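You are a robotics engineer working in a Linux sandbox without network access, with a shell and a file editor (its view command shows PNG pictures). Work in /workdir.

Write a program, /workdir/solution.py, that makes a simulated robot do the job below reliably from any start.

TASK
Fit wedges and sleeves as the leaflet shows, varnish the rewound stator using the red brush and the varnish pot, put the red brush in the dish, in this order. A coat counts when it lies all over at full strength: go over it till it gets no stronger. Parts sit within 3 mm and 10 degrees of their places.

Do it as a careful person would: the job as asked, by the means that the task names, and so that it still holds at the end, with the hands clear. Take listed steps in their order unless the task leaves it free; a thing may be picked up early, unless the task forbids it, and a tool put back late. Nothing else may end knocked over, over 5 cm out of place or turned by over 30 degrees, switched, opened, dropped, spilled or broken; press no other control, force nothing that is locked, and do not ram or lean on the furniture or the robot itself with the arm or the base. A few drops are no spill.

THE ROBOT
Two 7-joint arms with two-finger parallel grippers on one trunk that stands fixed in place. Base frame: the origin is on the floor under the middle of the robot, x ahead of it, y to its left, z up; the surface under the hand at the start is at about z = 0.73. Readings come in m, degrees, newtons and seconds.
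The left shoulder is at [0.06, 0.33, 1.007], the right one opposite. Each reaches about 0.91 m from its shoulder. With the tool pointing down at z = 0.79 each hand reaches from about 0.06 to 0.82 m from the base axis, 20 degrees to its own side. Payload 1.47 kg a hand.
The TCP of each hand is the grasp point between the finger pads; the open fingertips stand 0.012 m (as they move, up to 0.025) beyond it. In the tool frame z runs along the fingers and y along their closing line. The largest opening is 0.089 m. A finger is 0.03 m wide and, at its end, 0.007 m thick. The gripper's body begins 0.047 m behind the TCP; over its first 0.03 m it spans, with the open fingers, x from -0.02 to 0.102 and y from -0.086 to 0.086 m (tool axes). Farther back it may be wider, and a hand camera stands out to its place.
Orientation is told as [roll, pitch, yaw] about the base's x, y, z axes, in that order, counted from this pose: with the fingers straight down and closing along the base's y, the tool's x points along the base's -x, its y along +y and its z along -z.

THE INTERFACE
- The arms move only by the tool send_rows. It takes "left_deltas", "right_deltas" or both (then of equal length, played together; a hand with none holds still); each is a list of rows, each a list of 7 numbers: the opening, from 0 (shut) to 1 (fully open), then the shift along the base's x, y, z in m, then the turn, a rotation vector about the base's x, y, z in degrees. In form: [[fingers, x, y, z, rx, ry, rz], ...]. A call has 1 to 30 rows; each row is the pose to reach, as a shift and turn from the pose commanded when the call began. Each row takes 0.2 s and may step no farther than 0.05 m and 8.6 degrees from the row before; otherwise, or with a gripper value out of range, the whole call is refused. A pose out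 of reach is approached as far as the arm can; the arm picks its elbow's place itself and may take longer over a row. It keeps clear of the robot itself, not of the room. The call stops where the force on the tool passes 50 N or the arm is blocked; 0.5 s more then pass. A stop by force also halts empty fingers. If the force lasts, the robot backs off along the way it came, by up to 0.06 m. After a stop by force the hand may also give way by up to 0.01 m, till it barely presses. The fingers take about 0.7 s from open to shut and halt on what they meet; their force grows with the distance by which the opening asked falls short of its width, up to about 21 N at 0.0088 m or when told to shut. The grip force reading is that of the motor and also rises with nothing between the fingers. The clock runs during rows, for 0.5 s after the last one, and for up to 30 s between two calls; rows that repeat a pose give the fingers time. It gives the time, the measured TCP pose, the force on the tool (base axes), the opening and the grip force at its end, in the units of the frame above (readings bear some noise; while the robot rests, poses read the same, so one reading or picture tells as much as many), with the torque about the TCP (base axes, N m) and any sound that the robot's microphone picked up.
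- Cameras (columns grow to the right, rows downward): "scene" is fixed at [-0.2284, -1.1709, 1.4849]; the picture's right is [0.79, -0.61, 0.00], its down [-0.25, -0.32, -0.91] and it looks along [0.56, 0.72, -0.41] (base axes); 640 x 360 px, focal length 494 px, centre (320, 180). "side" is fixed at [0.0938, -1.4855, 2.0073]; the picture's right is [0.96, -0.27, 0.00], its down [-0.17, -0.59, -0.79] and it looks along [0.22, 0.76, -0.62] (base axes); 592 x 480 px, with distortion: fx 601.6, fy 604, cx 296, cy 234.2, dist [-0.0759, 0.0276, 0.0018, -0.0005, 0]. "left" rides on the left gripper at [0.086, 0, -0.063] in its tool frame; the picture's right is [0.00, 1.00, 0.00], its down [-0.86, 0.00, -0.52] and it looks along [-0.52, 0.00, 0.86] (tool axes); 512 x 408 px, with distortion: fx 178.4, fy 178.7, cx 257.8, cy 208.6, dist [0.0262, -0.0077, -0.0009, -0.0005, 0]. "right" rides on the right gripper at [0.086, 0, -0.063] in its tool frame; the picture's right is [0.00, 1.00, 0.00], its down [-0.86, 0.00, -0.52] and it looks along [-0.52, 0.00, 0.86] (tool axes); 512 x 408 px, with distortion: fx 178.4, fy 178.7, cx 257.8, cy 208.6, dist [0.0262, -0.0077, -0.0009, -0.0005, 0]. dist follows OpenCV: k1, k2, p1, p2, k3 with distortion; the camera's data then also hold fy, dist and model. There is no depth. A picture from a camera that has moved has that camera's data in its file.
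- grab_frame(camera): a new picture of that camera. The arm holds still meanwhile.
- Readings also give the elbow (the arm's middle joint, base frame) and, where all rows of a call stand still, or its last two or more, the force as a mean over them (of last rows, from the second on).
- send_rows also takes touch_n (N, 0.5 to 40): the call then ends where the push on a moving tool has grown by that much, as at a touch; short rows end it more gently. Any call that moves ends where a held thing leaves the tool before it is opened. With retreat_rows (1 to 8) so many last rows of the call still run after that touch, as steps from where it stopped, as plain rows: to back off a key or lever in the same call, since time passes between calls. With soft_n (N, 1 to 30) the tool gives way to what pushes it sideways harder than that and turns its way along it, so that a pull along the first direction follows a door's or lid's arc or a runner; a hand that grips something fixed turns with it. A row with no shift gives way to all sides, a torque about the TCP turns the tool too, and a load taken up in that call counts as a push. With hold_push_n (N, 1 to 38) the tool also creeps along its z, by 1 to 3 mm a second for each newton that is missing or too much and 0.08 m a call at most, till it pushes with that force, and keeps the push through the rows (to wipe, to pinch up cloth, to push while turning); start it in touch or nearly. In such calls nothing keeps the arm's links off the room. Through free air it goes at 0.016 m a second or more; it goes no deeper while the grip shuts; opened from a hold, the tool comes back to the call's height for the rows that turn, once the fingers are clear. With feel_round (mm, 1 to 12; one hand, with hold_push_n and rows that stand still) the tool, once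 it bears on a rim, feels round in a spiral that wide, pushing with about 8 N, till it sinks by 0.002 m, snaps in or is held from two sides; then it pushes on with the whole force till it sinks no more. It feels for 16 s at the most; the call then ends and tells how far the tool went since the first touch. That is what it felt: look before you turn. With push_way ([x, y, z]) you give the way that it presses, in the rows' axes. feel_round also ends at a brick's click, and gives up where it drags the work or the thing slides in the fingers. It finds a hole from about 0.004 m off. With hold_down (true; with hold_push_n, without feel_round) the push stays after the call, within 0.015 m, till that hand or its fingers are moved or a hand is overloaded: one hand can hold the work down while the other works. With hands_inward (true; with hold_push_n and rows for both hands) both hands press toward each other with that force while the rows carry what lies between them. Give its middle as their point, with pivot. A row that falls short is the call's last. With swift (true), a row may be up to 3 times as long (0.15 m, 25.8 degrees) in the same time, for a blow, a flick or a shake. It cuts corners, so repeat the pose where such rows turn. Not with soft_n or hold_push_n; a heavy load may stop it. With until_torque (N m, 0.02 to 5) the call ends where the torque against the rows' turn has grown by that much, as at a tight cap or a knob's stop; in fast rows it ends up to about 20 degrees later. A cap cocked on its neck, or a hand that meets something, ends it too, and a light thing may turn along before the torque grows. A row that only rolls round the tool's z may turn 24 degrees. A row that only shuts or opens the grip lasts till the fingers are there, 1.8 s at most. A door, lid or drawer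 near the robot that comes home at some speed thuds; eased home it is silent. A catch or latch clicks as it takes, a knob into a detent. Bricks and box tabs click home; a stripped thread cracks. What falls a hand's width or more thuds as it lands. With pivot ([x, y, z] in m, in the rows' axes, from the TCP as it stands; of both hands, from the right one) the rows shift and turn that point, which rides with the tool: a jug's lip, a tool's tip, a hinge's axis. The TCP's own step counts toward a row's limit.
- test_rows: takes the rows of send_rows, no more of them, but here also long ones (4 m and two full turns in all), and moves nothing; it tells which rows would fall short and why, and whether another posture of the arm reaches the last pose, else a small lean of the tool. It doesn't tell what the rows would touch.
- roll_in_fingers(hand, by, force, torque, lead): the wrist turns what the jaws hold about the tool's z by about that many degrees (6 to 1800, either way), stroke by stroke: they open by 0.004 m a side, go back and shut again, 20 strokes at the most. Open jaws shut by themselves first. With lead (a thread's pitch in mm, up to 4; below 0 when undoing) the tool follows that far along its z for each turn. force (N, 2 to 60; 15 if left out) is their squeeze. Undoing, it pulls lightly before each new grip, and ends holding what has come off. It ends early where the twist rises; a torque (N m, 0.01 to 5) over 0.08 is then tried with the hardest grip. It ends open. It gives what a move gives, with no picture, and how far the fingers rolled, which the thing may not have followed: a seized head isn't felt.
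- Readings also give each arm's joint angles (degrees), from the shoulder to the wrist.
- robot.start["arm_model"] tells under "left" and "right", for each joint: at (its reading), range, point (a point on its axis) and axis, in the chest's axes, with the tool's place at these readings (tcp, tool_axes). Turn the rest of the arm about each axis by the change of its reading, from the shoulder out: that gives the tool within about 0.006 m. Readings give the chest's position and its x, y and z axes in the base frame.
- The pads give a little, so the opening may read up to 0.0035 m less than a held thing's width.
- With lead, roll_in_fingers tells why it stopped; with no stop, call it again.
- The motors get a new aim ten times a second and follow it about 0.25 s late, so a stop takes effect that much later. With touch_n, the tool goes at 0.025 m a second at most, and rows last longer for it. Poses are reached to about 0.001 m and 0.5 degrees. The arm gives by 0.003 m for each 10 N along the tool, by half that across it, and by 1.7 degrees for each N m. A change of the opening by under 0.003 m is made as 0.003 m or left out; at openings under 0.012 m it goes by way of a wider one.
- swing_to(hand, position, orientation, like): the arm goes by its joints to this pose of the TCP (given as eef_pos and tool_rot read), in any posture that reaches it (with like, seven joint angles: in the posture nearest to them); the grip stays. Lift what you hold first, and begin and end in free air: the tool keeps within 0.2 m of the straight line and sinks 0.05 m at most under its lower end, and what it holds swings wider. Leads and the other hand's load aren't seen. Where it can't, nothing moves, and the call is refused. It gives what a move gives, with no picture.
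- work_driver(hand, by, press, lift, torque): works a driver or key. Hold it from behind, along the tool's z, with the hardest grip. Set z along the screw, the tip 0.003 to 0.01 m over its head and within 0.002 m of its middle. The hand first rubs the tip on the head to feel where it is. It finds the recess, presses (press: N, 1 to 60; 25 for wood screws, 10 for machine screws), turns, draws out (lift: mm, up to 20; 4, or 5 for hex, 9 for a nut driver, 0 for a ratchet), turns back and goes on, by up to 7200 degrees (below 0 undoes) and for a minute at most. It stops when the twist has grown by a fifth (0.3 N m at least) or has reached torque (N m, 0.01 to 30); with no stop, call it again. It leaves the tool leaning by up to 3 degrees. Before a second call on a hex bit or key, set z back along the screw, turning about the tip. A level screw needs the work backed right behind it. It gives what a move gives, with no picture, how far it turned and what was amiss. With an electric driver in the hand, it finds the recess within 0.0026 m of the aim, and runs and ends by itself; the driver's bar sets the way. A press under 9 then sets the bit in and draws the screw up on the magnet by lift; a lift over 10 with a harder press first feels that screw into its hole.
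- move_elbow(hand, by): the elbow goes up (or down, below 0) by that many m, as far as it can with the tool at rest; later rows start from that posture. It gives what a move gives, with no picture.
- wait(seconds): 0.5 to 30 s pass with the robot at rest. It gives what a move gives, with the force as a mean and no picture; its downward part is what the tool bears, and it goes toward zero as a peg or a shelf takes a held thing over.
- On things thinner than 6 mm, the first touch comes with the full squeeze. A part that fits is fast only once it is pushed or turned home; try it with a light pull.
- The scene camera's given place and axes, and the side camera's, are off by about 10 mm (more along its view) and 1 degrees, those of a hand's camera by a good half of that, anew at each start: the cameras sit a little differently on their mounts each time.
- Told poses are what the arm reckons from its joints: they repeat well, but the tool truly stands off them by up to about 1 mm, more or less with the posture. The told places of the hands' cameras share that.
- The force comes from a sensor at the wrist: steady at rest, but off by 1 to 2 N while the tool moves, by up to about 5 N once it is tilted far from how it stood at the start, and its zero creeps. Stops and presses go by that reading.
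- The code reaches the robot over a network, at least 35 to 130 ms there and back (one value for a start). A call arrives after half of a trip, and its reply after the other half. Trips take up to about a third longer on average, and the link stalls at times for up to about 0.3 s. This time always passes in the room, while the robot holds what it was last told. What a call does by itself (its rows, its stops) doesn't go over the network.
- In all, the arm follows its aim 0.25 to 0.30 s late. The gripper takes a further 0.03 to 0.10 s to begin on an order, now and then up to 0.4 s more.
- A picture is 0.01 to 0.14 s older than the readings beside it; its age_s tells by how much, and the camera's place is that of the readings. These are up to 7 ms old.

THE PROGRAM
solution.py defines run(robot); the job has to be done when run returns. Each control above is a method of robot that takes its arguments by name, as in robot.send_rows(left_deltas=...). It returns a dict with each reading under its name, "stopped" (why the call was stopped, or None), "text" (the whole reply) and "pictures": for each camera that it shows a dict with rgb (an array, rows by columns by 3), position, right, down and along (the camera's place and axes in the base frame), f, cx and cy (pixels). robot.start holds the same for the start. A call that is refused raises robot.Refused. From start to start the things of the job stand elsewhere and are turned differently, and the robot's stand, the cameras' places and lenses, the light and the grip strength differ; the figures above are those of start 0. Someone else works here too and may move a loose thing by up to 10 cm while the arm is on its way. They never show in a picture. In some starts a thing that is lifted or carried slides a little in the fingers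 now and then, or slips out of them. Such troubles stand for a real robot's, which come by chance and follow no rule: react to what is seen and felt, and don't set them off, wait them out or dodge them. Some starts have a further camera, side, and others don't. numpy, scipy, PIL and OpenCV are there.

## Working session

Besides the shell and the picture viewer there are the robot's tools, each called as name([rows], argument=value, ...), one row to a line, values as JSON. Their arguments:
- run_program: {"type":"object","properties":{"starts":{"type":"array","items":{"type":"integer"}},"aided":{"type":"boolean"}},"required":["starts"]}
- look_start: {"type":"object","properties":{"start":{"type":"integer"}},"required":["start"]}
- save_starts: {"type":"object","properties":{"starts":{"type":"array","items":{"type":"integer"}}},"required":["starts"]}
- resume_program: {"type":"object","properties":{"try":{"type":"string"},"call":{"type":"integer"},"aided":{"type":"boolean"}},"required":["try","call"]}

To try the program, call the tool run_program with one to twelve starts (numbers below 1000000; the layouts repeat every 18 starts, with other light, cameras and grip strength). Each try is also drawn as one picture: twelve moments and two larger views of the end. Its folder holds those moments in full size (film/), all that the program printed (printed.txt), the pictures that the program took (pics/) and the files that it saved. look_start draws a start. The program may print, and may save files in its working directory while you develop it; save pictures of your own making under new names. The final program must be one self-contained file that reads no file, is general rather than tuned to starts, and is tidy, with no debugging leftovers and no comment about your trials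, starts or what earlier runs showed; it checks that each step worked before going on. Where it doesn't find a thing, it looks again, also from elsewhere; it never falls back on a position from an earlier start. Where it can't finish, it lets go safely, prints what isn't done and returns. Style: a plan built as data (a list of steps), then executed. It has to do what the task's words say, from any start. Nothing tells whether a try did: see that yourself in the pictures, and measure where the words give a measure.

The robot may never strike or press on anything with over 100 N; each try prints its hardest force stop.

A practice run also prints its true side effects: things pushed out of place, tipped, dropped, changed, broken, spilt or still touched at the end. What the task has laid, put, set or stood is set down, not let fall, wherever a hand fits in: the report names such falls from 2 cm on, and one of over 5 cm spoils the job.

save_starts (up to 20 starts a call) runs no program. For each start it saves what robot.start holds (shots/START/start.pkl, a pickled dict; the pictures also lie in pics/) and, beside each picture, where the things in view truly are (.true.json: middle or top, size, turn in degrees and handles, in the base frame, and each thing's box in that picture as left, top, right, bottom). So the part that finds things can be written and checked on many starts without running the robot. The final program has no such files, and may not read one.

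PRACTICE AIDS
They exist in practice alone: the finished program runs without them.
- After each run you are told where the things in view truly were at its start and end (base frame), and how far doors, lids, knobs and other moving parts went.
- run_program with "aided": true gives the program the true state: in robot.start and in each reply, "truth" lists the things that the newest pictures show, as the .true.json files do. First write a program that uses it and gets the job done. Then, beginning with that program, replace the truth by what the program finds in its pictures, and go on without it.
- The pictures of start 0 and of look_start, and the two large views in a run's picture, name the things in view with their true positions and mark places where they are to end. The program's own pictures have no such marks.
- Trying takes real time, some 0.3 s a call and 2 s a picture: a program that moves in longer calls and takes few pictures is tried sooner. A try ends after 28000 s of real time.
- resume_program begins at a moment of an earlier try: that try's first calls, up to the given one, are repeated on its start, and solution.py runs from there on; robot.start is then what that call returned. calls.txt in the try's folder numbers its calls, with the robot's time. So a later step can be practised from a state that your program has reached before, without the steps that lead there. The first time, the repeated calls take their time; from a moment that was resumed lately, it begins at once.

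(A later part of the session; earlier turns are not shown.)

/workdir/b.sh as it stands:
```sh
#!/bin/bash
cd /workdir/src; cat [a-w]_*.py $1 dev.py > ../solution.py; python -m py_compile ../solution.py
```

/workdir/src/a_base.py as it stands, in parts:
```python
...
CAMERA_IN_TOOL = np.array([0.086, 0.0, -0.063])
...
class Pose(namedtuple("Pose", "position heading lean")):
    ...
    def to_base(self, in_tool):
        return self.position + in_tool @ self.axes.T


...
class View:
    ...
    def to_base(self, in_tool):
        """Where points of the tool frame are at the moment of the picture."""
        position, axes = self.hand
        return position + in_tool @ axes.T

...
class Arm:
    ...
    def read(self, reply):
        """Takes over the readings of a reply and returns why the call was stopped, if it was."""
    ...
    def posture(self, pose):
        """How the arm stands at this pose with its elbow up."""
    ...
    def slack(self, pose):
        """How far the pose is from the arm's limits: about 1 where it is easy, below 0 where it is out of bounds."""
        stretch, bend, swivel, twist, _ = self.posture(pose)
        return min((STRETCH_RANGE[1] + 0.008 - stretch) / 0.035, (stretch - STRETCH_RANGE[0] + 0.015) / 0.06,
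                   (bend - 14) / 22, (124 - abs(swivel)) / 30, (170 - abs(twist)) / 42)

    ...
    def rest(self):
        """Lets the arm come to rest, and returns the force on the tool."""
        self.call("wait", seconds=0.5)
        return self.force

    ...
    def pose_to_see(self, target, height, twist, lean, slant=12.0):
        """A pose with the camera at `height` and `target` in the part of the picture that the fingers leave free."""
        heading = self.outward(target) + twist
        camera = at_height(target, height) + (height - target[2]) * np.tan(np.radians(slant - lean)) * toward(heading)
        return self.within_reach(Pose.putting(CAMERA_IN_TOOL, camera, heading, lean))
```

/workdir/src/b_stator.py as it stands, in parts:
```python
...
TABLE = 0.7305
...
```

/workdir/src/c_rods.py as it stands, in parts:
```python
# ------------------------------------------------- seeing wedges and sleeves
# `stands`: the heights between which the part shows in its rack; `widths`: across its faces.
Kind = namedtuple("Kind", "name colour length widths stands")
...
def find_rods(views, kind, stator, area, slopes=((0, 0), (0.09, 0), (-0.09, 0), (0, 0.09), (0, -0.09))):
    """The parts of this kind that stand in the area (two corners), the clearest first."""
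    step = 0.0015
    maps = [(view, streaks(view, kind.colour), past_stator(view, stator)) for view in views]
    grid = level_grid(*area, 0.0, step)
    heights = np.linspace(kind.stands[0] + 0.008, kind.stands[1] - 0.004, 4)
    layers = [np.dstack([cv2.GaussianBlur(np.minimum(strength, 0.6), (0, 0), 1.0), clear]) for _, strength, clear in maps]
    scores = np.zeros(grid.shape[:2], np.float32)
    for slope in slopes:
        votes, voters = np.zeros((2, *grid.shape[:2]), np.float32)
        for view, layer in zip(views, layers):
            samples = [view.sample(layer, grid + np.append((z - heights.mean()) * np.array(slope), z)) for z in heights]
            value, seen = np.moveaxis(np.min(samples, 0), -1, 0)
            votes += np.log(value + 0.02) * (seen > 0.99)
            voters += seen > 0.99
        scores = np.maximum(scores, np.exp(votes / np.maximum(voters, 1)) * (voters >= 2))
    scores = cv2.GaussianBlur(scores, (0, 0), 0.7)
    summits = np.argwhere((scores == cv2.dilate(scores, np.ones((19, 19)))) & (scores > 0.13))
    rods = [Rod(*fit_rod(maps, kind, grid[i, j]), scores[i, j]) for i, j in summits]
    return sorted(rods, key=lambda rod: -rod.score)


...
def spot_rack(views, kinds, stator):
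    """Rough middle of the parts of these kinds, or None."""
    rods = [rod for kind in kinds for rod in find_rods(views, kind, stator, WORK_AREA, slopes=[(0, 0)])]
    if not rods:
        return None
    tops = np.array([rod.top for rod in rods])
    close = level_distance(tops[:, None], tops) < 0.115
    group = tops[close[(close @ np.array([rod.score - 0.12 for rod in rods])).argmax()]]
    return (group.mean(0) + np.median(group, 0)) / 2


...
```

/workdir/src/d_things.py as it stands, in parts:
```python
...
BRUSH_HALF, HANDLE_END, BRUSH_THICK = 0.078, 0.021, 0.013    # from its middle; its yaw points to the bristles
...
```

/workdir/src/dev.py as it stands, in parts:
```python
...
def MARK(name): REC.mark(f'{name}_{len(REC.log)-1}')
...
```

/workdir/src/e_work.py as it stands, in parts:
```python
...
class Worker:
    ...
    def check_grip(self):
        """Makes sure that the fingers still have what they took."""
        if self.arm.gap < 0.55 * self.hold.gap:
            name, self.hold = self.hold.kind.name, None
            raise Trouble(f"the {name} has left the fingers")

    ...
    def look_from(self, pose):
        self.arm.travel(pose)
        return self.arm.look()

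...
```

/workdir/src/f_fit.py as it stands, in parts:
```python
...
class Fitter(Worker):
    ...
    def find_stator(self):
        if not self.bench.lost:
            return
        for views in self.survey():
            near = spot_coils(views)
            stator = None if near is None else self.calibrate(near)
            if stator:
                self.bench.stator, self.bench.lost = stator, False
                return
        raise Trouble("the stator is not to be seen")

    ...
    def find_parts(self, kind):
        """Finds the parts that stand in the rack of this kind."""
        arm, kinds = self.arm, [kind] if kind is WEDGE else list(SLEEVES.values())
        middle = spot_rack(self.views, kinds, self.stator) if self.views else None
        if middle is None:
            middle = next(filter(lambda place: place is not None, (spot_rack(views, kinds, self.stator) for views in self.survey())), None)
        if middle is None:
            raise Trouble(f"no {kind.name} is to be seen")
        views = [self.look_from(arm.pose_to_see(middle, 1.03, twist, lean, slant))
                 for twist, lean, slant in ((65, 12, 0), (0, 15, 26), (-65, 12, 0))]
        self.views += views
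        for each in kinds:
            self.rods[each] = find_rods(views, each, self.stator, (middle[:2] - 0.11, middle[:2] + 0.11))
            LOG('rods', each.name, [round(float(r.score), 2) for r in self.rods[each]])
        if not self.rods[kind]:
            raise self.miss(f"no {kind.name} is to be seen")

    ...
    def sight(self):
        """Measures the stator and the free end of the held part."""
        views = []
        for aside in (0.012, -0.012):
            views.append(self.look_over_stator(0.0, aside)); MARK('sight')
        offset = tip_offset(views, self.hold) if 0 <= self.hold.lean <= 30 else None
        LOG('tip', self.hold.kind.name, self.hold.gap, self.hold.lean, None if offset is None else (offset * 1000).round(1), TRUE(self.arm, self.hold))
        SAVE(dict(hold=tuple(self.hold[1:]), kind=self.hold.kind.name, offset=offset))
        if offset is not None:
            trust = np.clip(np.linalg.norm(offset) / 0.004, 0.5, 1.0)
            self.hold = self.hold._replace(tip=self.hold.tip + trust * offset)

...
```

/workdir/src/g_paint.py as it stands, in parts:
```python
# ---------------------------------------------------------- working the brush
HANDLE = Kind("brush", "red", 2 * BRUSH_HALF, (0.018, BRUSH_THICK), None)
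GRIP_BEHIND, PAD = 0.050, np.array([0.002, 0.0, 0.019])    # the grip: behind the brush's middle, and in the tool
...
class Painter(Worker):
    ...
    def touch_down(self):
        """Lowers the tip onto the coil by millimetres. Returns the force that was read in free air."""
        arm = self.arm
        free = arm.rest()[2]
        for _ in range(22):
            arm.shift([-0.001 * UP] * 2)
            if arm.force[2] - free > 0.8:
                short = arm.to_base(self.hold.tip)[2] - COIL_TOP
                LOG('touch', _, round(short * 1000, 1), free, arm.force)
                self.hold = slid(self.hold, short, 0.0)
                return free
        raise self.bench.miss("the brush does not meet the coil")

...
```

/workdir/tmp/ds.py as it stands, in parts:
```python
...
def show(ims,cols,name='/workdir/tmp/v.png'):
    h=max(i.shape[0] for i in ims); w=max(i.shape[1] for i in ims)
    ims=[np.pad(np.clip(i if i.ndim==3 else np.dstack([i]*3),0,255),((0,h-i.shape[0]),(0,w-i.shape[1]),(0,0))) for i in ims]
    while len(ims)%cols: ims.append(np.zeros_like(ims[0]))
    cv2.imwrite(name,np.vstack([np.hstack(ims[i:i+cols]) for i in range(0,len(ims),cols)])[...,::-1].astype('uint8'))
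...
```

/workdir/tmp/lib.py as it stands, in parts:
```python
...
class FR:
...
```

```bash
cd /workdir; python - <<'E'
def sub(f,a,b,n=1):
    s=open(f).read(); assert s.count(a)>=1,(f,a); open(f,'w').write(s.replace(a,b) if n==0 else s.replace(a,b,n))
def between(f,a,b,new):
    s=open(f).read(); i=s.index(a); j=s.index(b,i) if b else len(s); open(f,'w').write(s[:i]+new+s[j:])
f='src/f_fit.py'
sub(f,'LEANS = ','''SWEEP = [(x, y) for x, way in ((0.42, -1), (0.56, 1), (0.70, -1)) for y in (-0.02, 0.18, 0.38)[::way]]
LEANS = ''')
between(f,'        middle = spot_rack(self.views','        if middle is None:\n            raise','''        if not self.views:
            self.views = [self.look_from(arm.pose_to_see(np.array([x, y, TABLE]), 1.05, 0.0, 15.0, 15.0)) for x, y in SWEEP]
        middle = spot_rack(self.views, kinds, self.stator)
''')
sub(f,"        self.views += views\n","")
sub(f,"self.bench.stator, self.bench.lost = stator, False","self.bench.stator, self.bench.lost, self.views = stator, False, []")
sub(f,"MARK('sight')\n","MARK('sight')\n        self.check_grip()\n")
sub(f,"            free = arm.rest()\n","            free = arm.rest()\n            self.check_grip()\n")
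f='src/c_rods.py'
between(f,'# `stands`','CHAMFER','''# `stands`: the heights between which the part shows in its rack; `widths`: across its faces;
# `least`: how clearly it has to show.
Kind = namedtuple("Kind", "name colour length widths stands least")
WEDGE = Kind("wedge", "red", 0.064, (0.006, 0.003), (0.760, 0.800), 0.13)
SLEEVES = {colour: Kind(colour + " sleeve", colour, 0.042, (0.008, 0.008), (0.742, 0.782), least)
           for colour, least in (("yellow", 0.3), ("blue", 0.14))}
''')
sub(f,"(scores > 0.13)","(scores > kind.least)")
sub(f,"scores[i, j]) for","scores[i, j] / kind.least) for")
sub(f,"rod.score - 0.12","rod.score - 0.9")
sub('src/g_paint.py',"(0.018, BRUSH_THICK), None)","(0.018, BRUSH_THICK), None, None)")
E
./b.sh; cd tmp; python - <<'E'
from lib import *
a=Arm(FR,'left')
for x,y in SWEEP:
    p=a.pose_to_see(np.array([x, y, TABLE]), 1.05, 0.0, 15.0, 15.0); print(x,y,p.to_base(CAMERA_IN_TOOL).round(2),p.position.round(2),round(a.slack(p),2),a.posture(p).joints.round())
E
```

```text
0.42 0.38 [0.42 0.38 1.05] [0.35 0.37 0.97] 0.24 [ -8. -49.   0. 161.  -0.  54.  -0.]
0.42 0.18 [0.42 0.18 1.05] [0.36 0.21 0.97] 0.55 [ 23. -42.   0. 157.  -0.  50.  -0.]
0.42 -0.02 [ 0.42 -0.02  1.05] [0.37 0.03 0.97] 1.31 [ 44. -17.   0. 139.  -0.  43.  -0.]
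0.56 -0.02 [ 0.56 -0.02  1.05] [0.51 0.02 0.97] 1.36 [ 35.   4.   0. 117.  -0.  44.  -0.]
0.56 0.18 [0.56 0.18 1.05] [0.5  0.2  0.97] 1.3 [ 17. -13.   0. 135.  -0.  43.  -0.]
0.56 0.38 [0.56 0.38 1.05] [0.49 0.37 0.97] 1.31 [ -6. -16.   0. 139.  -0.  43.  -0.]
0.7 0.38 [0.7  0.38 1.05] [0.63 0.37 0.97] 1.43 [ -4.  10.   0. 110.  -0.  46.  -0.]
0.7 0.18 [0.7  0.18 1.05] [0.63 0.2  0.97] 1.47 [ 13.  13.   0. 106.  -0.  46.  -0.]
0.7 -0.02 [ 0.7  -0.02  1.05] [0.64 0.01 0.97] 1.75 [29. 27.  0. 86. -0. 53. -0.]
```

```bash
cd /workdir; sed -i 's/((0.42, -1), (0.56, 1), (0.70, -1))/((0.45, -1), (0.58, 1), (0.71, -1))/' src/f_fit.py; ./b.sh
```

```text
(no output)
```

run_program(starts=[218,221,225,229,233,227,232,226,216,223,230,219], aided=true)

```text
start 218: the program ran to its end; ended at 1514 s after 1037 calls; force stops 0; side effects: none; picture: runs/028_start218/film.png
truly, at the start (base frame, m): slot wedge middle [0.642, 0.381, 0.768], turned 0.0 degrees; slot wedge middle [0.642, 0.345, 0.768], turned 0.0 degrees; slot wedge middle [0.642, 0.309, 0.768], turned 0.0 degrees; slot wedge middle [0.688, 0.381, 0.768], turned 0.0 degrees; slot wedge middle [0.688, 0.345, 0.768], turned 0.0 degrees; slot wedge middle [0.688, 0.309, 0.768], turned 0.0 degrees; slot wedge middle [0.728, 0.381, 0.768], turned 0.0 degrees; slot wedge middle [0.728, 0.345, 0.768], turned 0.0 degrees; slot wedge middle [0.722, 0.309, 0.768], turned 0.0 degrees; yellow sleeve middle [0.55, 0.399, 0.761], turned -90.0 degrees; blue sleeve middle [0.55, 0.327, 0.761], turned -90.0 degrees; yellow sleeve middle [0.55, 0.363, 0.761], turned -90.0 degrees; blue sleeve middle [0.55, 0.291, 0.761], turned -90.0 degrees; red brush middle [0.495, -0.122, 0.737], turned 100.0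 degrees; rewound stator middle [0.648, 0.148, 0.812], turned 100.0 degrees; varnish pot middle [0.83, -0.099, 0.761], turned 83.0 degrees
truly, at the end (base frame, m): slot wedge middle [0.705, 0.133, 0.795], turned -20.0 degrees; slot wedge middle [0.683, 0.105, 0.795], turned -60.0 degrees; slot wedge middle [0.705, 0.168, 0.795], turned 16.0 degrees; slot wedge middle [0.618, 0.117, 0.795], turned 40.0 degrees; slot wedge middle [0.605, 0.15, 0.795], turned -2.0 degrees; slot wedge middle [0.648, 0.099, 0.795], turned -100.0 degrees; slot wedge middle [0.618, 0.183, 0.795], turned -40.0 degrees; slot wedge middle [0.648, 0.201, 0.795], turned -78.0 degrees; slot wedge middle [0.683, 0.195, 0.795], turned 57.0 degrees; yellow sleeve middle [0.569, 0.219, 0.856], turned 1.0 degrees; blue sleeve middle [0.546, 0.162, 0.856], turned -5.0 degrees; yellow sleeve middle [0.557, 0.101, 0.856], turned -12.0 degrees; blue sleeve middle [0.597, 0.055, 0.856], turned 139.0 degrees; red brush middle [0.657, -0.17, 0.741], turned -168.0 degrees; rewound stator middle [0.648, 0.148, 0.812], turned 100.0 degrees; varnish pot middle [0.83, -0.099, 0.761], turned 83.0 degrees
Done.

start 221: the program ran to its end; ended at 1515 s after 1066 calls; force stops 0; side effects: none; picture: runs/028_start221/film.png
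truly, at the start (base frame, m): slot wedge middle [0.588, 0.181, 0.768], turned 0.0 degrees; slot wedge middle [0.588, 0.145, 0.768], turned 0.0 degrees; slot wedge middle [0.588, 0.109, 0.768], turned 0.0 degrees; slot wedge middle [0.628, 0.181, 0.768], turned 0.0 degrees; yellow sleeve middle [0.45, 0.199, 0.761], turned -90.0 degrees; blue sleeve middle [0.45, 0.127, 0.761], turned -90.0 degrees; yellow sleeve middle [0.45, 0.163, 0.761], turned -90.0 degrees; blue sleeve middle [0.45, 0.091, 0.761], turned -90.0 degrees; red brush middle [0.359, 0.047, 0.737], turned -96.0 degrees; rewound stator middle [0.611, -0.036, 0.812], turned 106.0 degrees; varnish pot middle [0.413, -0.356, 0.761], turned -16.0 degrees; dish top [0.633, -0.392, 0.734], turned -66.0 degrees
truly, at the end (base frame, m): slot wedge middle [0.605, 0.015, 0.795], turned -73.0 degrees; slot wedge middle [0.569, -0.039, 0.795], turned 6.0 degrees; slot wedge middle [0.577, -0.005, 0.795], turned -37.0 degrees; slot wedge middle [0.65, -0.075, 0.795], turned -54.0 degrees; slot wedge middle [0.67, -0.046, 0.795], turned -14.0 degrees; slot wedge middle [0.666, -0.011, 0.795], turned 29.0 degrees; slot wedge middle [0.616, -0.085, 0.795], turned -91.0 degrees; slot wedge middle [0.585, -0.071, 0.795], turned 47.0 degrees; slot wedge middle [0.641, 0.014, 0.795], turned 68.0 degrees; yellow sleeve middle [0.525, 0.026, 0.856], turned -22.0 degrees; blue sleeve middle [0.509, -0.033, 0.856], turned -177.0 degrees; yellow sleeve middle [0.526, -0.094, 0.856], turned -57.0 degrees; blue sleeve middle [0.571, -0.134, 0.856], turned 154.0 degrees; red brush middle [0.635, -0.389, 0.741], turned -156.0 degrees; rewound stator middle [0.611, -0.036, 0.812], turned 106.0 degrees; varnish pot middle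 [0.413, -0.356, 0.761], turned -16.0 degrees
Done.

start 225: the program ran to its end; ended at 1498 s after 1060 calls; force stops 0; side effects: none; picture: runs/028_start225/film.png
truly, at the start (base frame, m): slot wedge middle [0.638, 0.231, 0.768], turned 0.0 degrees; slot wedge middle [0.638, 0.159, 0.768], turned 0.0 degrees; slot wedge middle [0.678, 0.231, 0.768], turned 0.0 degrees; slot wedge middle [0.678, 0.195, 0.768], turned 0.0 degrees; yellow sleeve middle [0.5, 0.249, 0.761], turned -90.0 degrees; blue sleeve middle [0.5, 0.177, 0.761], turned -90.0 degrees; yellow sleeve middle [0.5, 0.213, 0.761], turned -90.0 degrees; blue sleeve middle [0.5, 0.141, 0.761], turned -90.0 degrees; red brush middle [0.441, -0.225, 0.738], turned 58.0 degrees; rewound stator middle [0.637, -0.05, 0.812], turned -16.0 degrees; varnish pot middle [0.598, -0.255, 0.761], turned -162.0 degrees; dish top [0.65, -0.425, 0.734], turned -90.0 degrees
truly, at the end (base frame, m): slot wedge middle [0.597, -0.094, 0.795], turned -136.0 degrees; slot wedge middle [0.657, -0.013, 0.795], turned -116.0 degrees; slot wedge middle [0.628, -0.11, 0.795], turned 87.0 degrees; slot wedge middle [0.593, -0.028, 0.795], turned -37.0 degrees; slot wedge middle [0.583, -0.062, 0.795], turned 3.0 degrees; slot wedge middle [0.622, -0.009, 0.795], turned -76.0 degrees; slot wedge middle [0.662, -0.102, 0.795], turned -57.0 degrees; slot wedge middle [0.683, -0.073, 0.795], turned -16.0 degrees; slot wedge middle [0.681, -0.038, 0.795], turned -156.0 degrees; yellow sleeve middle [0.735, -0.01, 0.856], turned -79.0 degrees; blue sleeve middle [0.575, 0.037, 0.856], turned -154.0 degrees; yellow sleeve middle [0.636, 0.053, 0.856], turned -40.0 degrees; blue sleeve middle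 [0.694, 0.035, 0.856], turned 171.0 degrees; red brush middle [0.653, -0.424, 0.741], turned 180.0 degrees; rewound stator middle [0.637, -0.05, 0.812], turned -16.0 degrees; varnish pot middle [0.598, -0.255, 0.761], turned -162.0 degrees
Done.

start 229: the program ran to its end; ended at 1622 s after 1102 calls; force stops 0; side effects: none; picture: runs/028_start229/film.png
truly, at the start (base frame, m): slot wedge middle [0.492, 0.281, 0.768], turned 0.0 degrees; slot wedge middle [0.492, 0.245, 0.768], turned 0.0 degrees; slot wedge middle [0.492, 0.209, 0.768], turned 0.0 degrees; slot wedge middle [0.538, 0.281, 0.768], turned 0.0 degrees; slot wedge middle [0.538, 0.245, 0.768], turned 0.0 degrees; slot wedge middle [0.538, 0.209, 0.768], turned 0.0 degrees; slot wedge middle [0.578, 0.281, 0.768], turned 0.0 degrees; slot wedge middle [0.578, 0.245, 0.768], turned 0.0 degrees; slot wedge middle [0.572, 0.209, 0.768], turned 0.0 degrees; yellow sleeve middle [0.4, 0.299, 0.761], turned -90.0 degrees; blue sleeve middle [0.4, 0.227, 0.761], turned -90.0 degrees; yellow sleeve middle [0.4, 0.263, 0.761], turned -90.0 degrees; blue sleeve middle [0.4, 0.191, 0.761], turned -90.0 degrees; red brush middle [0.317, 0.061, 0.737], turned -89.0 degrees; rewound stator middle [0.526, -0.006, 0.812], turned -95.0 degrees; varnish pot middle [0.63, -0.203, 0.761], turned -72.0 degrees
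truly, at the end (base frame, m): slot wedge middle [0.474, 0.025, 0.795], turned 145.0 degrees; slot wedge middle [0.503, 0.045, 0.795], turned -75.0 degrees; slot wedge middle [0.465, -0.01, 0.795], turned -176.0 degrees; slot wedge middle [0.562, 0.017, 0.795], turned 24.0 degrees; slot wedge middle [0.566, -0.018, 0.795], turned -15.0 degrees; slot wedge middle [0.538, 0.042, 0.795], turned -116.0 degrees; slot wedge middle [0.546, -0.047, 0.795], turned -52.0 degrees; slot wedge middle [0.512, -0.056, 0.795], turned -95.0 degrees; slot wedge middle [0.48, -0.042, 0.795], turned -134.0 degrees; yellow sleeve middle [0.626, 0.018, 0.856], turned -42.0 degrees; blue sleeve middle [0.621, -0.045, 0.856], turned 165.0 degrees; yellow sleeve middle [0.584, -0.094, 0.856], turned 157.0 degrees; blue sleeve middle [0.598, 0.072, 0.856], turned -159.0 degrees; red brush middle [0.409, -0.338, 0.741], turned 40.0 degrees; rewound stator middle [0.526, -0.006, 0.812], turned -95.0 degrees; varnish pot middle [0.63, -0.203, 0.761], turned -72.0 degrees
Done.

start 233: the program ran to its end; ended at 1570 s after 1050 calls; force stops 0; side effects: none; picture: runs/028_start233/film.png
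truly, at the start (base frame, m): slot wedge middle [0.592, 0.231, 0.768], turned 0.0 degrees; slot wedge middle [0.638, 0.231, 0.768], turned 0.0 degrees; slot wedge middle [0.638, 0.195, 0.768], turned 0.0 degrees; slot wedge middle [0.638, 0.159, 0.768], turned 0.0 degrees; slot wedge middle [0.678, 0.231, 0.768], turned 0.0 degrees; slot wedge middle [0.678, 0.195, 0.768], turned 0.0 degrees; yellow sleeve middle [0.5, 0.249, 0.761], turned -90.0 degrees; blue sleeve middle [0.5, 0.177, 0.761], turned -90.0 degrees; yellow sleeve middle [0.5, 0.213, 0.761], turned -90.0 degrees; blue sleeve middle [0.5, 0.141, 0.761], turned -90.0 degrees; red brush middle [0.548, -0.274, 0.737], turned -153.0 degrees; rewound stator middle [0.661, -0.004, 0.812], turned -2.0 degrees; varnish pot middle [0.707, -0.26, 0.761], turned -170.0 degrees; dish top [0.644, -0.427, 0.734], turned -69.0 degrees
truly, at the end (base frame, m): slot wedge middle [0.636, 0.031, 0.795], turned -62.0 degrees; slot wedge middle [0.701, 0.018, 0.795], turned -142.0 degrees; slot wedge middle [0.634, -0.058, 0.795], turned 58.0 degrees; slot wedge middle [0.613, 0.005, 0.795], turned -18.0 degrees; slot wedge middle [0.612, -0.031, 0.795], turned 19.0 degrees; slot wedge middle [0.672, 0.037, 0.795], turned 80.0 degrees; slot wedge middle [0.7, -0.048, 0.795], turned -41.0 degrees; slot wedge middle [0.713, -0.015, 0.795], turned -1.0 degrees; slot wedge middle [0.669, -0.065, 0.795], turned 101.0 degrees; yellow sleeve middle [0.747, 0.058, 0.856], turned -73.0 degrees; blue sleeve middle [0.58, 0.063, 0.856], turned -156.0 degrees; yellow sleeve middle [0.634, 0.095, 0.856], turned -38.0 degrees; blue sleeve middle [0.695, 0.093, 0.856], turned 178.0 degrees; red brush middle [0.646, -0.423, 0.741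], turned -158.0 degrees; rewound stator middle [0.661, -0.004, 0.812], turned -2.0 degrees; varnish pot middle [0.707, -0.26, 0.761], turned -170.0 degrees
Done.

start 227: the program ran to its end; ended at 2477 s after 1698 calls; force stops 0; side effects: none; picture: runs/028_start227/film.png
truly, at the start (base frame, m): slot wedge middle [0.642, 0.231, 0.768], turned 0.0 degrees; slot wedge middle [0.642, 0.195, 0.768], turned 0.0 degrees; slot wedge middle [0.642, 0.159, 0.768], turned 0.0 degrees; slot wedge middle [0.688, 0.231, 0.768], turned 0.0 degrees; slot wedge middle [0.688, 0.195, 0.768], turned 0.0 degrees; slot wedge middle [0.688, 0.159, 0.768], turned 0.0 degrees; slot wedge middle [0.728, 0.231, 0.768], turned 0.0 degrees; slot wedge middle [0.728, 0.195, 0.768], turned 0.0 degrees; slot wedge middle [0.722, 0.159, 0.768], turned 0.0 degrees; yellow sleeve middle [0.55, 0.249, 0.761], turned -90.0 degrees; blue sleeve middle [0.55, 0.177, 0.761], turned -90.0 degrees; yellow sleeve middle [0.55, 0.213, 0.761], turned -90.0 degrees; blue sleeve middle [0.55, 0.141, 0.761], turned -90.0 degrees; red brush middle [0.511, -0.349, 0.737], turned 117.0 degrees; rewound stator middle [0.725, 0.008, 0.812], turned -167.0 degrees; varnish pot middle [0.638, -0.295, 0.761], turned -66.0 degrees
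truly, at the end (base frame, m): slot wedge middle [0.766, 0.046, 0.795], turned 35.0 degrees; slot wedge middle [0.692, -0.024, 0.795], turned 53.0 degrees; slot wedge middle [0.703, 0.065, 0.795], turned 113.0 degrees; slot wedge middle [0.774, 0.011, 0.795], turned -7.0 degrees; slot wedge middle [0.677, 0.04, 0.795], turned -26.0 degrees; slot wedge middle [0.726, -0.034, 0.795], turned 94.0 degrees; slot wedge middle [0.758, -0.02, 0.795], turned -47.0 degrees; slot wedge middle [0.673, 0.006, 0.795], turned 13.0 degrees; slot wedge middle [0.738, 0.067, 0.795], turned 73.0 degrees; yellow sleeve middle [0.778, -0.08, 0.856], turned 137.0 degrees; blue sleeve middle [0.717, -0.094, 0.856], turned -81.0 degrees; yellow sleeve middle [0.658, -0.074, 0.856], turned 166.0 degrees; blue sleeve middle [0.82, -0.037, 0.856], turned -164.0 degrees; red brush middle [0.676, -0.431, 0.741], turned 179.0 degrees; rewound stator middle [0.725, 0.008, 0.812], turned -167.0 degrees; varnish pot middle [0.638, -0.295, 0.761], turned -66.0 degrees
varnish the coils: the coat does not get even
varnish the coils: the coat does not get even
varnish the coils: the coat does not get even
varnish the coils: the coat does not get even
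varnish the coils: the coat does not get even
Not done: varnish the coils, put the brush in the dish, take the right hand clear, take the left hand clear

start 232: the program ran to its end; ended at 1794 s after 1204 calls; force stops 0; side effects: none; picture: runs/028_start232/film.png
truly, at the start (base frame, m): slot wedge middle [0.588, 0.181, 0.768], turned 0.0 degrees; slot wedge middle [0.588, 0.145, 0.768], turned 0.0 degrees; slot wedge middle [0.588, 0.109, 0.768], turned 0.0 degrees; slot wedge middle [0.628, 0.181, 0.768], turned 0.0 degrees; slot wedge middle [0.628, 0.145, 0.768], turned 0.0 degrees; yellow sleeve middle [0.45, 0.199, 0.761], turned -90.0 degrees; blue sleeve middle [0.45, 0.127, 0.761], turned -90.0 degrees; yellow sleeve middle [0.45, 0.163, 0.761], turned -90.0 degrees; blue sleeve middle [0.45, 0.091, 0.761], turned -90.0 degrees; red brush middle [0.478, -0.284, 0.737], turned 0.0 degrees; rewound stator middle [0.604, -0.104, 0.812], turned -115.0 degrees; varnish pot middle [0.712, -0.328, 0.761], turned -171.0 degrees; dish top [0.544, -0.445, 0.734], turned -93.0 degrees
truly, at the end (base frame, m): slot wedge middle [0.608, -0.15, 0.795], turned 108.0 degrees; slot wedge middle [0.646, -0.095, 0.795], turned 5.0 degrees; slot wedge middle [0.631, -0.064, 0.795], turned 46.0 degrees; slot wedge middle [0.545, -0.087, 0.795], turned -14.0 degrees; slot wedge middle [0.565, -0.058, 0.795], turned -58.0 degrees; slot wedge middle [0.549, -0.122, 0.795], turned 25.0 degrees; slot wedge middle [0.6, -0.048, 0.795], turned -95.0 degrees; slot wedge middle [0.638, -0.129, 0.795], turned -38.0 degrees; slot wedge middle [0.574, -0.146, 0.795], turned -115.0 degrees; yellow sleeve middle [0.628, -0.207, 0.856], turned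 -91.0 degrees; blue sleeve middle [0.698, -0.056, 0.856], turned 163.0 degrees; yellow sleeve middle [0.706, -0.117, 0.856], turned -88.0 degrees; blue sleeve middle [0.68, -0.173, 0.856], turned 157.0 degrees; red brush middle [0.548, -0.448, 0.741], turned 177.0 degrees; rewound stator middle [0.604, -0.104, 0.812], turned -115.0 degrees; varnish pot middle [0.712, -0.328, 0.761], turned -171.0 degrees
Done.

start 226: the program ran to its end; ended at 1724 s after 1182 calls; force stops 0; side effects: none; picture: runs/028_start226/film.png
truly, at the start (base frame, m): slot wedge middle [0.538, 0.181, 0.768], turned 0.0 degrees; slot wedge middle [0.538, 0.145, 0.768], turned 0.0 degrees; slot wedge middle [0.578, 0.181, 0.768], turned 0.0 degrees; slot wedge middle [0.578, 0.145, 0.768], turned 0.0 degrees; yellow sleeve middle [0.4, 0.199, 0.761], turned -90.0 degrees; blue sleeve middle [0.4, 0.127, 0.761], turned -90.0 degrees; yellow sleeve middle [0.4, 0.163, 0.761], turned -90.0 degrees; blue sleeve middle [0.4, 0.091, 0.761], turned -90.0 degrees; red brush middle [0.423, -0.272, 0.737], turned -8.0 degrees; rewound stator middle [0.577, -0.068, 0.812], turned 107.0 degrees; varnish pot middle [0.587, -0.269, 0.761], turned -166.0 degrees; dish top [0.54, -0.412, 0.734], turned -75.0 degrees
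truly, at the end (base frame, m): slot wedge middle [0.543, -0.037, 0.795], turned 148.0 degrees; slot wedge middle [0.571, -0.015, 0.795], turned -73.0 degrees; slot wedge middle [0.632, -0.042, 0.795], turned -153.0 degrees; slot wedge middle [0.617, -0.106, 0.795], turned -53.0 degrees; slot wedge middle [0.583, -0.116, 0.795], turned -98.0 degrees; slot wedge middle [0.636, -0.076, 0.795], turned -10.0 degrees; slot wedge middle [0.535, -0.071, 0.795], turned 7.0 degrees; slot wedge middle [0.551, -0.102, 0.795], turned 47.0 degrees; slot wedge middle [0.606, -0.018, 0.795], turned -113.0 degrees; yellow sleeve middle [0.493, -0.126, 0.856], turned -180.0 degrees; blue sleeve middle [0.474, -0.067, 0.856], turned -104.0 degrees; yellow sleeve middle [0.489, -0.007, 0.856], turned -171.0 degrees; blue sleeve middle [0.54, -0.168, 0.856], turned 155.0 degrees; red brush middle [0.546, -0.407, 0.741], turned -163.0 degrees; rewound stator middle [0.577, -0.068, 0.812], turned 107.0 degrees; varnish pot middle [0.587, -0.269, 0.761], turned -166.0 degrees
Done.

start 216: the program ran to its end; ended at 1518 s after 1065 calls; force stops 0; side effects: none; picture: runs/028_start216/film.png
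truly, at the start (base frame, m): slot wedge middle [0.492, 0.231, 0.768], turned 0.0 degrees; slot wedge middle [0.492, 0.195, 0.768], turned 0.0 degrees; slot wedge middle [0.492, 0.159, 0.768], turned 0.0 degrees; slot wedge middle [0.538, 0.231, 0.768], turned 0.0 degrees; slot wedge middle [0.538, 0.195, 0.768], turned 0.0 degrees; slot wedge middle [0.538, 0.159, 0.768], turned 0.0 degrees; slot wedge middle [0.578, 0.231, 0.768], turned 0.0 degrees; slot wedge middle [0.578, 0.195, 0.768], turned 0.0 degrees; slot wedge middle [0.572, 0.159, 0.768], turned 0.0 degrees; yellow sleeve middle [0.4, 0.249, 0.761], turned -90.0 degrees; blue sleeve middle [0.4, 0.177, 0.761], turned -90.0 degrees; yellow sleeve middle [0.4, 0.213, 0.761], turned -90.0 degrees; blue sleeve middle [0.4, 0.141, 0.761], turned -90.0 degrees; red brush middle [0.381, -0.341, 0.737], turned 135.0 degrees; rewound stator middle [0.454, -0.025, 0.812], turned -162.0 degrees; varnish pot middle [0.621, -0.261, 0.761], turned -121.0 degrees
truly, at the end (base frame, m): slot wedge middle [0.462, 0.035, 0.795], turned -98.0 degrees; slot wedge middle [0.492, 0.016, 0.795], turned -141.0 degrees; slot wedge middle [0.427, 0.03, 0.795], turned -62.0 degrees; slot wedge middle [0.489, -0.05, 0.795], turned -43.0 degrees; slot wedge middle [0.458, -0.067, 0.795], turned -84.0 degrees; slot wedge middle [0.502, -0.018, 0.795], turned 3.0 degrees; slot wedge middle [0.423, -0.059, 0.795], turned -123.0 degrees; slot wedge middle [0.402, -0.032, 0.795], turned 18.0 degrees; slot wedge middle [0.404, 0.004, 0.795], turned -22.0 degrees; yellow sleeve middle [0.513, -0.11, 0.856], turned 180.0 degrees; blue sleeve middle [0.553, -0.061, 0.856], turned -168.0 degrees; yellow sleeve middle [0.395, -0.113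, 0.856], turned -114.0 degrees; blue sleeve middle [0.454, -0.128, 0.856], turned -174.0 degrees; red brush middle [0.605, -0.409, 0.741], turned 164.0 degrees; rewound stator middle [0.454, -0.025, 0.812], turned -162.0 degrees; varnish pot middle [0.621, -0.261, 0.761], turned -121.0 degrees
Done.

start 223: the program ran to its end; ended at 1583 s after 1126 calls; force stops 0; side effects: none; picture: runs/028_start223/film.png
truly, at the start (base frame, m): slot wedge middle [0.542, 0.331, 0.768], turned 0.0 degrees; slot wedge middle [0.542, 0.295, 0.768], turned 0.0 degrees; slot wedge middle [0.542, 0.259, 0.768], turned 0.0 degrees; slot wedge middle [0.588, 0.331, 0.768], turned 0.0 degrees; slot wedge middle [0.588, 0.295, 0.768], turned 0.0 degrees; slot wedge middle [0.588, 0.259, 0.768], turned 0.0 degrees; slot wedge middle [0.628, 0.331, 0.768], turned 0.0 degrees; slot wedge middle [0.628, 0.295, 0.768], turned 0.0 degrees; slot wedge middle [0.622, 0.259, 0.768], turned 0.0 degrees; yellow sleeve middle [0.45, 0.349, 0.761], turned -90.0 degrees; blue sleeve middle [0.45, 0.277, 0.761], turned -90.0 degrees; yellow sleeve middle [0.45, 0.313, 0.761], turned -90.0 degrees; blue sleeve middle [0.45, 0.241, 0.761], turned -90.0 degrees; red brush middle [0.521, -0.087, 0.737], turned -177.0 degrees; rewound stator middle [0.525, 0.076, 0.812], turned -95.0 degrees; varnish pot middle [0.716, -0.191, 0.761], turned -44.0 degrees
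truly, at the end (base frame, m): slot wedge middle [0.465, 0.073, 0.795], turned -175.0 degrees; slot wedge middle [0.503, 0.127, 0.795], turned 105.0 degrees; slot wedge middle [0.474, 0.107, 0.795], turned 147.0 degrees; slot wedge middle [0.566, 0.064, 0.795], turned -16.0 degrees; slot wedge middle [0.563, 0.099, 0.795], turned 26.0 degrees; slot wedge middle [0.538, 0.124, 0.795], turned 65.0 degrees; slot wedge middle [0.545, 0.035, 0.795], turned -54.0 degrees; slot wedge middle [0.511, 0.026, 0.795], turned -99.0 degrees; slot wedge middle [0.479, 0.041, 0.795], turned -138.0 degrees; yellow sleeve middle [0.583, -0.012, 0.856], turned -131.0 degrees; blue sleeve middle [0.598, 0.153, 0.856], turned -39.0 degrees; yellow sleeve middle [0.626, 0.097, 0.856], turned -96.0 degrees; blue sleeve middle [0.621, 0.037, 0.856], turned -138.0 degrees; red brush middle [0.497, -0.23, 0.741], turned -151.0 degrees; rewound stator middle [0.526, 0.076, 0.812], turned -95.0 degrees; varnish pot middle [0.716, -0.191, 0.761], turned -44.0 degrees
Done.

start 230: the program ran to its end; ended at 1509 s after 1081 calls; force stops 0; side effects: none; picture: runs/028_start230/film.png
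truly, at the start (base frame, m): slot wedge middle [0.492, 0.181, 0.768], turned 0.0 degrees; slot wedge middle [0.492, 0.145, 0.768], turned 0.0 degrees; slot wedge middle [0.492, 0.109, 0.768], turned 0.0 degrees; slot wedge middle [0.538, 0.181, 0.768], turned 0.0 degrees; slot wedge middle [0.538, 0.145, 0.768], turned 0.0 degrees; slot wedge middle [0.538, 0.109, 0.768], turned 0.0 degrees; slot wedge middle [0.578, 0.181, 0.768], turned 0.0 degrees; slot wedge middle [0.578, 0.145, 0.768], turned 0.0 degrees; slot wedge middle [0.572, 0.109, 0.768], turned 0.0 degrees; yellow sleeve middle [0.4, 0.199, 0.761], turned -90.0 degrees; blue sleeve middle [0.4, 0.127, 0.761], turned -90.0 degrees; yellow sleeve middle [0.4, 0.163, 0.761], turned -90.0 degrees; blue sleeve middle [0.4, 0.091, 0.761], turned -90.0 degrees; red brush middle [0.409, -0.333, 0.737], turned -152.0 degrees; rewound stator middle [0.589, -0.067, 0.812], turned 118.0 degrees; varnish pot middle [0.584, -0.288, 0.761], turned 106.0 degrees
truly, at the end (base frame, m): slot wedge middle [0.637, -0.031, 0.795], turned -142.0 degrees; slot wedge middle [0.57, -0.107, 0.795], turned -117.0 degrees; slot wedge middle [0.605, -0.114, 0.795], turned -81.0 degrees; slot wedge middle [0.549, -0.079, 0.795], turned 18.0 degrees; slot wedge middle [0.636, -0.097, 0.795], turned -46.0 degrees; slot wedge middle [0.649, -0.064, 0.795], turned 0.0 degrees; slot wedge middle [0.573, -0.018, 0.795], turned -59.0 degrees; slot wedge middle [0.549, -0.044, 0.795], turned -21.0 degrees; slot wedge middle [0.608, -0.012, 0.795], turned -100.0 degrees; yellow sleeve middle [0.517, -0.141, 0.856], turned -179.0 degrees; blue sleeve middle [0.487, -0.087, 0.856], turned -103.0 degrees; yellow sleeve middle [0.492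, -0.025, 0.856], turned -79.0 degrees; blue sleeve middle [0.571, -0.172, 0.856], turned 124.0 degrees; red brush middle [0.647, -0.443, 0.741], turned -151.0 degrees; rewound stator middle [0.589, -0.067, 0.812], turned 118.0 degrees; varnish pot middle [0.584, -0.288, 0.761], turned 106.0 degrees
Done.

start 219: the program ran to its end; ended at 2568 s after 1751 calls; force stops 0; side effects: none; picture: runs/028_start219/film.png
truly, at the start (base frame, m): slot wedge middle [0.592, 0.381, 0.768], turned 0.0 degrees; slot wedge middle [0.592, 0.345, 0.768], turned 0.0 degrees; slot wedge middle [0.592, 0.309, 0.768], turned 0.0 degrees; slot wedge middle [0.638, 0.381, 0.768], turned 0.0 degrees; slot wedge middle [0.638, 0.345, 0.768], turned 0.0 degrees; slot wedge middle [0.638, 0.309, 0.768], turned 0.0 degrees; slot wedge middle [0.678, 0.381, 0.768], turned 0.0 degrees; slot wedge middle [0.678, 0.345, 0.768], turned 0.0 degrees; yellow sleeve middle [0.5, 0.399, 0.761], turned -90.0 degrees; blue sleeve middle [0.5, 0.327, 0.761], turned -90.0 degrees; yellow sleeve middle [0.5, 0.363, 0.761], turned -90.0 degrees; blue sleeve middle [0.5, 0.291, 0.761], turned -90.0 degrees; red brush middle [0.536, -0.098, 0.737], turned 71.0 degrees; rewound stator middle [0.657, 0.175, 0.812], turned -179.0 degrees; varnish pot middle [0.666, -0.105, 0.761], turned 18.0 degrees; dish top [0.705, -0.252, 0.734], turned -70.0 degrees
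truly, at the end (base frame, m): slot wedge middle [0.682, 0.229, 0.795], turned 63.0 degrees; slot wedge middle [0.706, 0.168, 0.795], turned -19.0 degrees; slot wedge middle [0.705, 0.203, 0.795], turned 17.0 degrees; slot wedge middle [0.618, 0.151, 0.795], turned 42.0 degrees; slot wedge middle [0.649, 0.133, 0.795], turned -95.0 degrees; slot wedge middle [0.617, 0.216, 0.795], turned 145.0 degrees; slot wedge middle [0.606, 0.183, 0.795], turned 4.0 degrees; slot wedge middle [0.684, 0.14, 0.795], turned -56.0 degrees; slot wedge middle [0.647, 0.235, 0.795], turned 104.0 degrees; yellow sleeve middle [0.69, 0.078, 0.856], turned -37.0 degrees; blue sleeve middle [0.629, 0.077, 0.856], turned 175.0 degrees; yellow sleeve middle [0.576, 0.108, 0.856], turned -154.0 degrees; blue sleeve middle [0.742, 0.112, 0.856], turned 177.0 degrees; red brush middle [0.711, -0.244, 0.741], turned -157.0 degrees; rewound stator middle [0.657, 0.175, 0.812], turned -179.0 degrees; varnish pot middle [0.666, -0.105, 0.761], turned 18.0 degrees
varnish the coils: the coat does not get even
varnish the coils: the coat does not get even
varnish the coils: the coat does not get even
varnish the coils: the coat does not get even
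varnish the coils: the coat does not get even
Not done: varnish the coils, put the brush in the dish, take the right hand clear, take the left hand clear
```

```bash
cd /workdir; for d in runs/028*; do echo "== ${d: -3} $(grep -c 'touch -\?[0-9.]* \[' $d/log.txt) touches; $(grep -E 'TROUBLE|STOPPED|FAILED' $d/log.txt | grep -v 'get even' | cut -c1-90)"; grep " coat " $d/log.txt | cut -d' ' -f3- ; grep "measure" $d/log.txt | awk '{printf "%s %s; ", $3,$4}'; echo; done
```

```text
== 216 0 touches; 
1 gain [0.13 0.35 0.51 0.52 0.53] strength [0.13 0.2  0.2  0.35 0.53]
2 gain [-0.04 -0.    0.02  0.03  0.17] strength [0.16 0.2  0.2  0.36 0.53]
3 gain [-0.02 -0.    0.01  0.01  0.03] strength [0.14 0.2  0.2  0.36 0.53]
pot 0.74; brush 0.91; dish 0.84; brush 0.77; pot 0.74; dish 0.8; dish 0.51; brush 0.9; 
== 218 0 touches; 
1 gain [0.08 0.37 0.55 0.57 0.6 ] strength [0.08 0.11 0.15 0.37 0.6 ]
2 gain [-0.03 -0.    0.1   0.11  0.13] strength [0.18 0.2  0.22 0.36 0.59]
3 gain [-0.04  0.    0.02  0.02  0.04] strength [0.18 0.22 0.22 0.37 0.6 ]
dish 0.84; pot 0.88; brush 0.91; brush 0.81; pot 0.88; dish 0.82; dish 0.55; brush 0.9; 
== 219 6 touches; 
1 gain [0.07 0.35 0.52 0.52 0.58] strength [0.07 0.18 0.2  0.35 0.58]
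2 gain [-0.03 -0.    0.01  0.05  0.15] strength [0.08 0.17 0.19 0.35 0.58]
3 gain [-0.03 -0.    0.01  0.02  0.02] strength [0.06 0.16 0.19 0.35 0.57]
4 gain [-0.03  0.    0.02  0.02  0.02] strength [0.07 0.17 0.2  0.35 0.58]
5 gain [-0.02 -0.    0.01  0.01  0.02] strength [0.06 0.17 0.19 0.34 0.58]
6 gain [-0.02  0.    0.04  0.04  0.05] strength [0.11 0.18 0.22 0.36 0.58]
7 gain [-0.08 -0.    0.01  0.01  0.01] strength [0.04 0.16 0.18 0.35 0.59]
8 gain [-0.01  0.01  0.02  0.03  0.06] strength [0.1  0.17 0.21 0.37 0.58]
varnish the coils the coat does not get even
varnish the coils the coat does not get even
varnish the coils the coat does not get even
varnish the coils the coat does not get even
varnish the coils the coat does not get even
dish 0.84; brush 0.84; pot 0.72; brush 0.74; pot 0.73; pot 0.73; pot 0.75; pot 0.73; dish 0.83; dish 0.6; brush 0.9; 
== 221 0 touches; 
1 gain [0.2  0.39 0.56 0.56 0.56] strength [0.2  0.2  0.23 0.39 0.56]
2 gain [-0.03  0.    0.05  0.13  0.17] strength [0.21 0.23 0.23 0.39 0.57]
3 gain [-0.04 -0.01  0.01  0.02  0.03] strength [0.18 0.22 0.23 0.37 0.56]
dish 0.82; brush 0.89; pot 0.88; brush 0.76; pot 0.89; dish 0.82; dish 0.56; brush 0.88; 
== 223 6 touches; 
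1 gain [0.13 0.34 0.51 0.52 0.58] strength [0.13 0.21 0.22 0.34 0.58]
2 gain [-0.02  0.    0.03  0.1   0.14] strength [0.2  0.22 0.23 0.34 0.58]
3 gain [-0.03 -0.01  0.01  0.01  0.02] strength [0.2  0.21 0.21 0.34 0.58]
dish 0.82; brush 0.85; pot 0.72; brush 0.86; pot 0.72; dish 0.8; dish 0.49; brush 0.84; 
== 225 0 touches; 
1 gain [0.19 0.34 0.53 0.58 0.58] strength [0.19 0.19 0.2  0.34 0.58]
2 gain [-0.02  0.    0.02  0.02  0.02] strength [0.19 0.19 0.21 0.34 0.58]
3 gain [-0.03 -0.    0.01  0.02  0.02] strength [0.18 0.18 0.18 0.34 0.57]
pot 0.78; dish 0.83; brush 0.82; brush 0.69; pot 0.78; dish 0.83; dish 0.57; brush 0.9; 
== 226 0 touches; 
1 gain [0.11 0.37 0.53 0.53 0.57] strength [0.11 0.14 0.18 0.37 0.57]
2 gain [-0.05  0.    0.02  0.11  0.14] strength [0.19 0.2  0.22 0.36 0.57]
3 gain [-0.03  0.    0.02  0.02  0.05] strength [0.2  0.21 0.22 0.38 0.57]
4 gain [-0.02 -0.    0.01  0.01  0.03] strength [0.19 0.2  0.22 0.37 0.57]
pot 0.52; brush 0.91; dish 0.84; brush 0.82; pot 0.51; dish 0.84; dish 0.57; brush 0.89; 
== 227 0 touches; 
1 gain [-0.01  0.25  0.43  0.43  0.43] strength [-0.01 -0.    0.    0.25  0.43]
2 gain [-0.02  0.01  0.45  0.48  0.48] strength [0.03 0.14 0.15 0.31 0.49]
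3 gain [-0.02  0.    0.02  0.02  0.18] strength [0.04 0.15 0.16 0.32 0.49]
4 gain [-0.02 -0.    0.01  0.01  0.01] strength [0.02 0.14 0.14 0.32 0.48]
5 gain [-0.02  0.    0.02  0.02  0.03] strength [0.05 0.14 0.15 0.31 0.48]
6 gain [-0.02  0.    0.01  0.02  0.02] strength [0.03 0.15 0.16 0.31 0.48]
7 gain [-0.02  0.    0.01  0.02  0.02] strength [0.05 0.13 0.16 0.32 0.49]
8 gain [-0.03 -0.    0.01  0.01  0.01] strength [0.04 0.15 0.16 0.32 0.49]
varnish the coils the coat does not get even
varnish the coils the coat does not get even
varnish the coils the coat does not get even
varnish the coils the coat does not get even
varnish the coils the coat does not get even
dish 0.84; pot 0.83; brush 0.9; brush 0.78; pot 0.83; pot 0.82; pot 0.82; pot 0.82; pot 0.81; dish 0.83; dish 0.58; brush 0.9; 
== 229 0 touches; 
1 gain [0.11 0.36 0.56 0.58 0.58] strength [0.11 0.19 0.22 0.36 0.58]
2 gain [-0.02  0.    0.01  0.15  0.15] strength [0.2  0.23 0.23 0.35 0.59]
3 gain [-0.02  0.    0.02  0.02  0.03] strength [0.2  0.22 0.23 0.37 0.59]
dish 0.82; pot 0.65; brush 0.91; brush 0.85; pot 0.64; dish 0.77; dish 0.42; brush 0.88; 
== 230 1 touches; 
1 gain [0.13 0.34 0.52 0.52 0.53] strength [0.13 0.14 0.16 0.34 0.53]
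2 gain [-0.02  0.    0.03  0.03  0.04] strength [0.16 0.17 0.17 0.36 0.53]
3 gain [-0.03  0.    0.01  0.02  0.04] strength [0.15 0.17 0.17 0.35 0.54]
dish 0.82; brush 0.89; pot 0.67; brush 0.84; pot 0.67; dish 0.78; dish 0.51; brush 0.87; 
== 232 0 touches; 
1 gain [0.13 0.34 0.5  0.5  0.51] strength [0.13 0.15 0.19 0.34 0.51]
2 gain [-0.01  0.01  0.03  0.03  0.05] strength [0.14 0.2  0.21 0.35 0.51]
3 gain [-0.08 -0.01  0.    0.01  0.01] strength [0.06 0.17 0.2  0.34 0.51]
4 gain [-0.02  0.    0.02  0.02  0.03] strength [0.1  0.16 0.21 0.35 0.51]
pot 0.76; dish 0.83; brush 0.91; brush 0.82; pot 0.74; pot 0.75; dish 0.82; dish 0.55; brush 0.89; 
== 233 0 touches; 
1 gain [0.09 0.36 0.52 0.52 0.54] strength [0.09 0.2  0.2  0.36 0.54]
2 gain [-0.02 -0.    0.02  0.03  0.04] strength [0.08 0.19 0.2  0.35 0.54]
3 gain [-0.04 -0.    0.02  0.02  0.03] strength [0.08 0.18 0.2  0.35 0.53]
pot 0.7; dish 0.83; brush 0.88; brush 0.9; pot 0.69; dish 0.82; dish 0.55; brush 0.88; 
```

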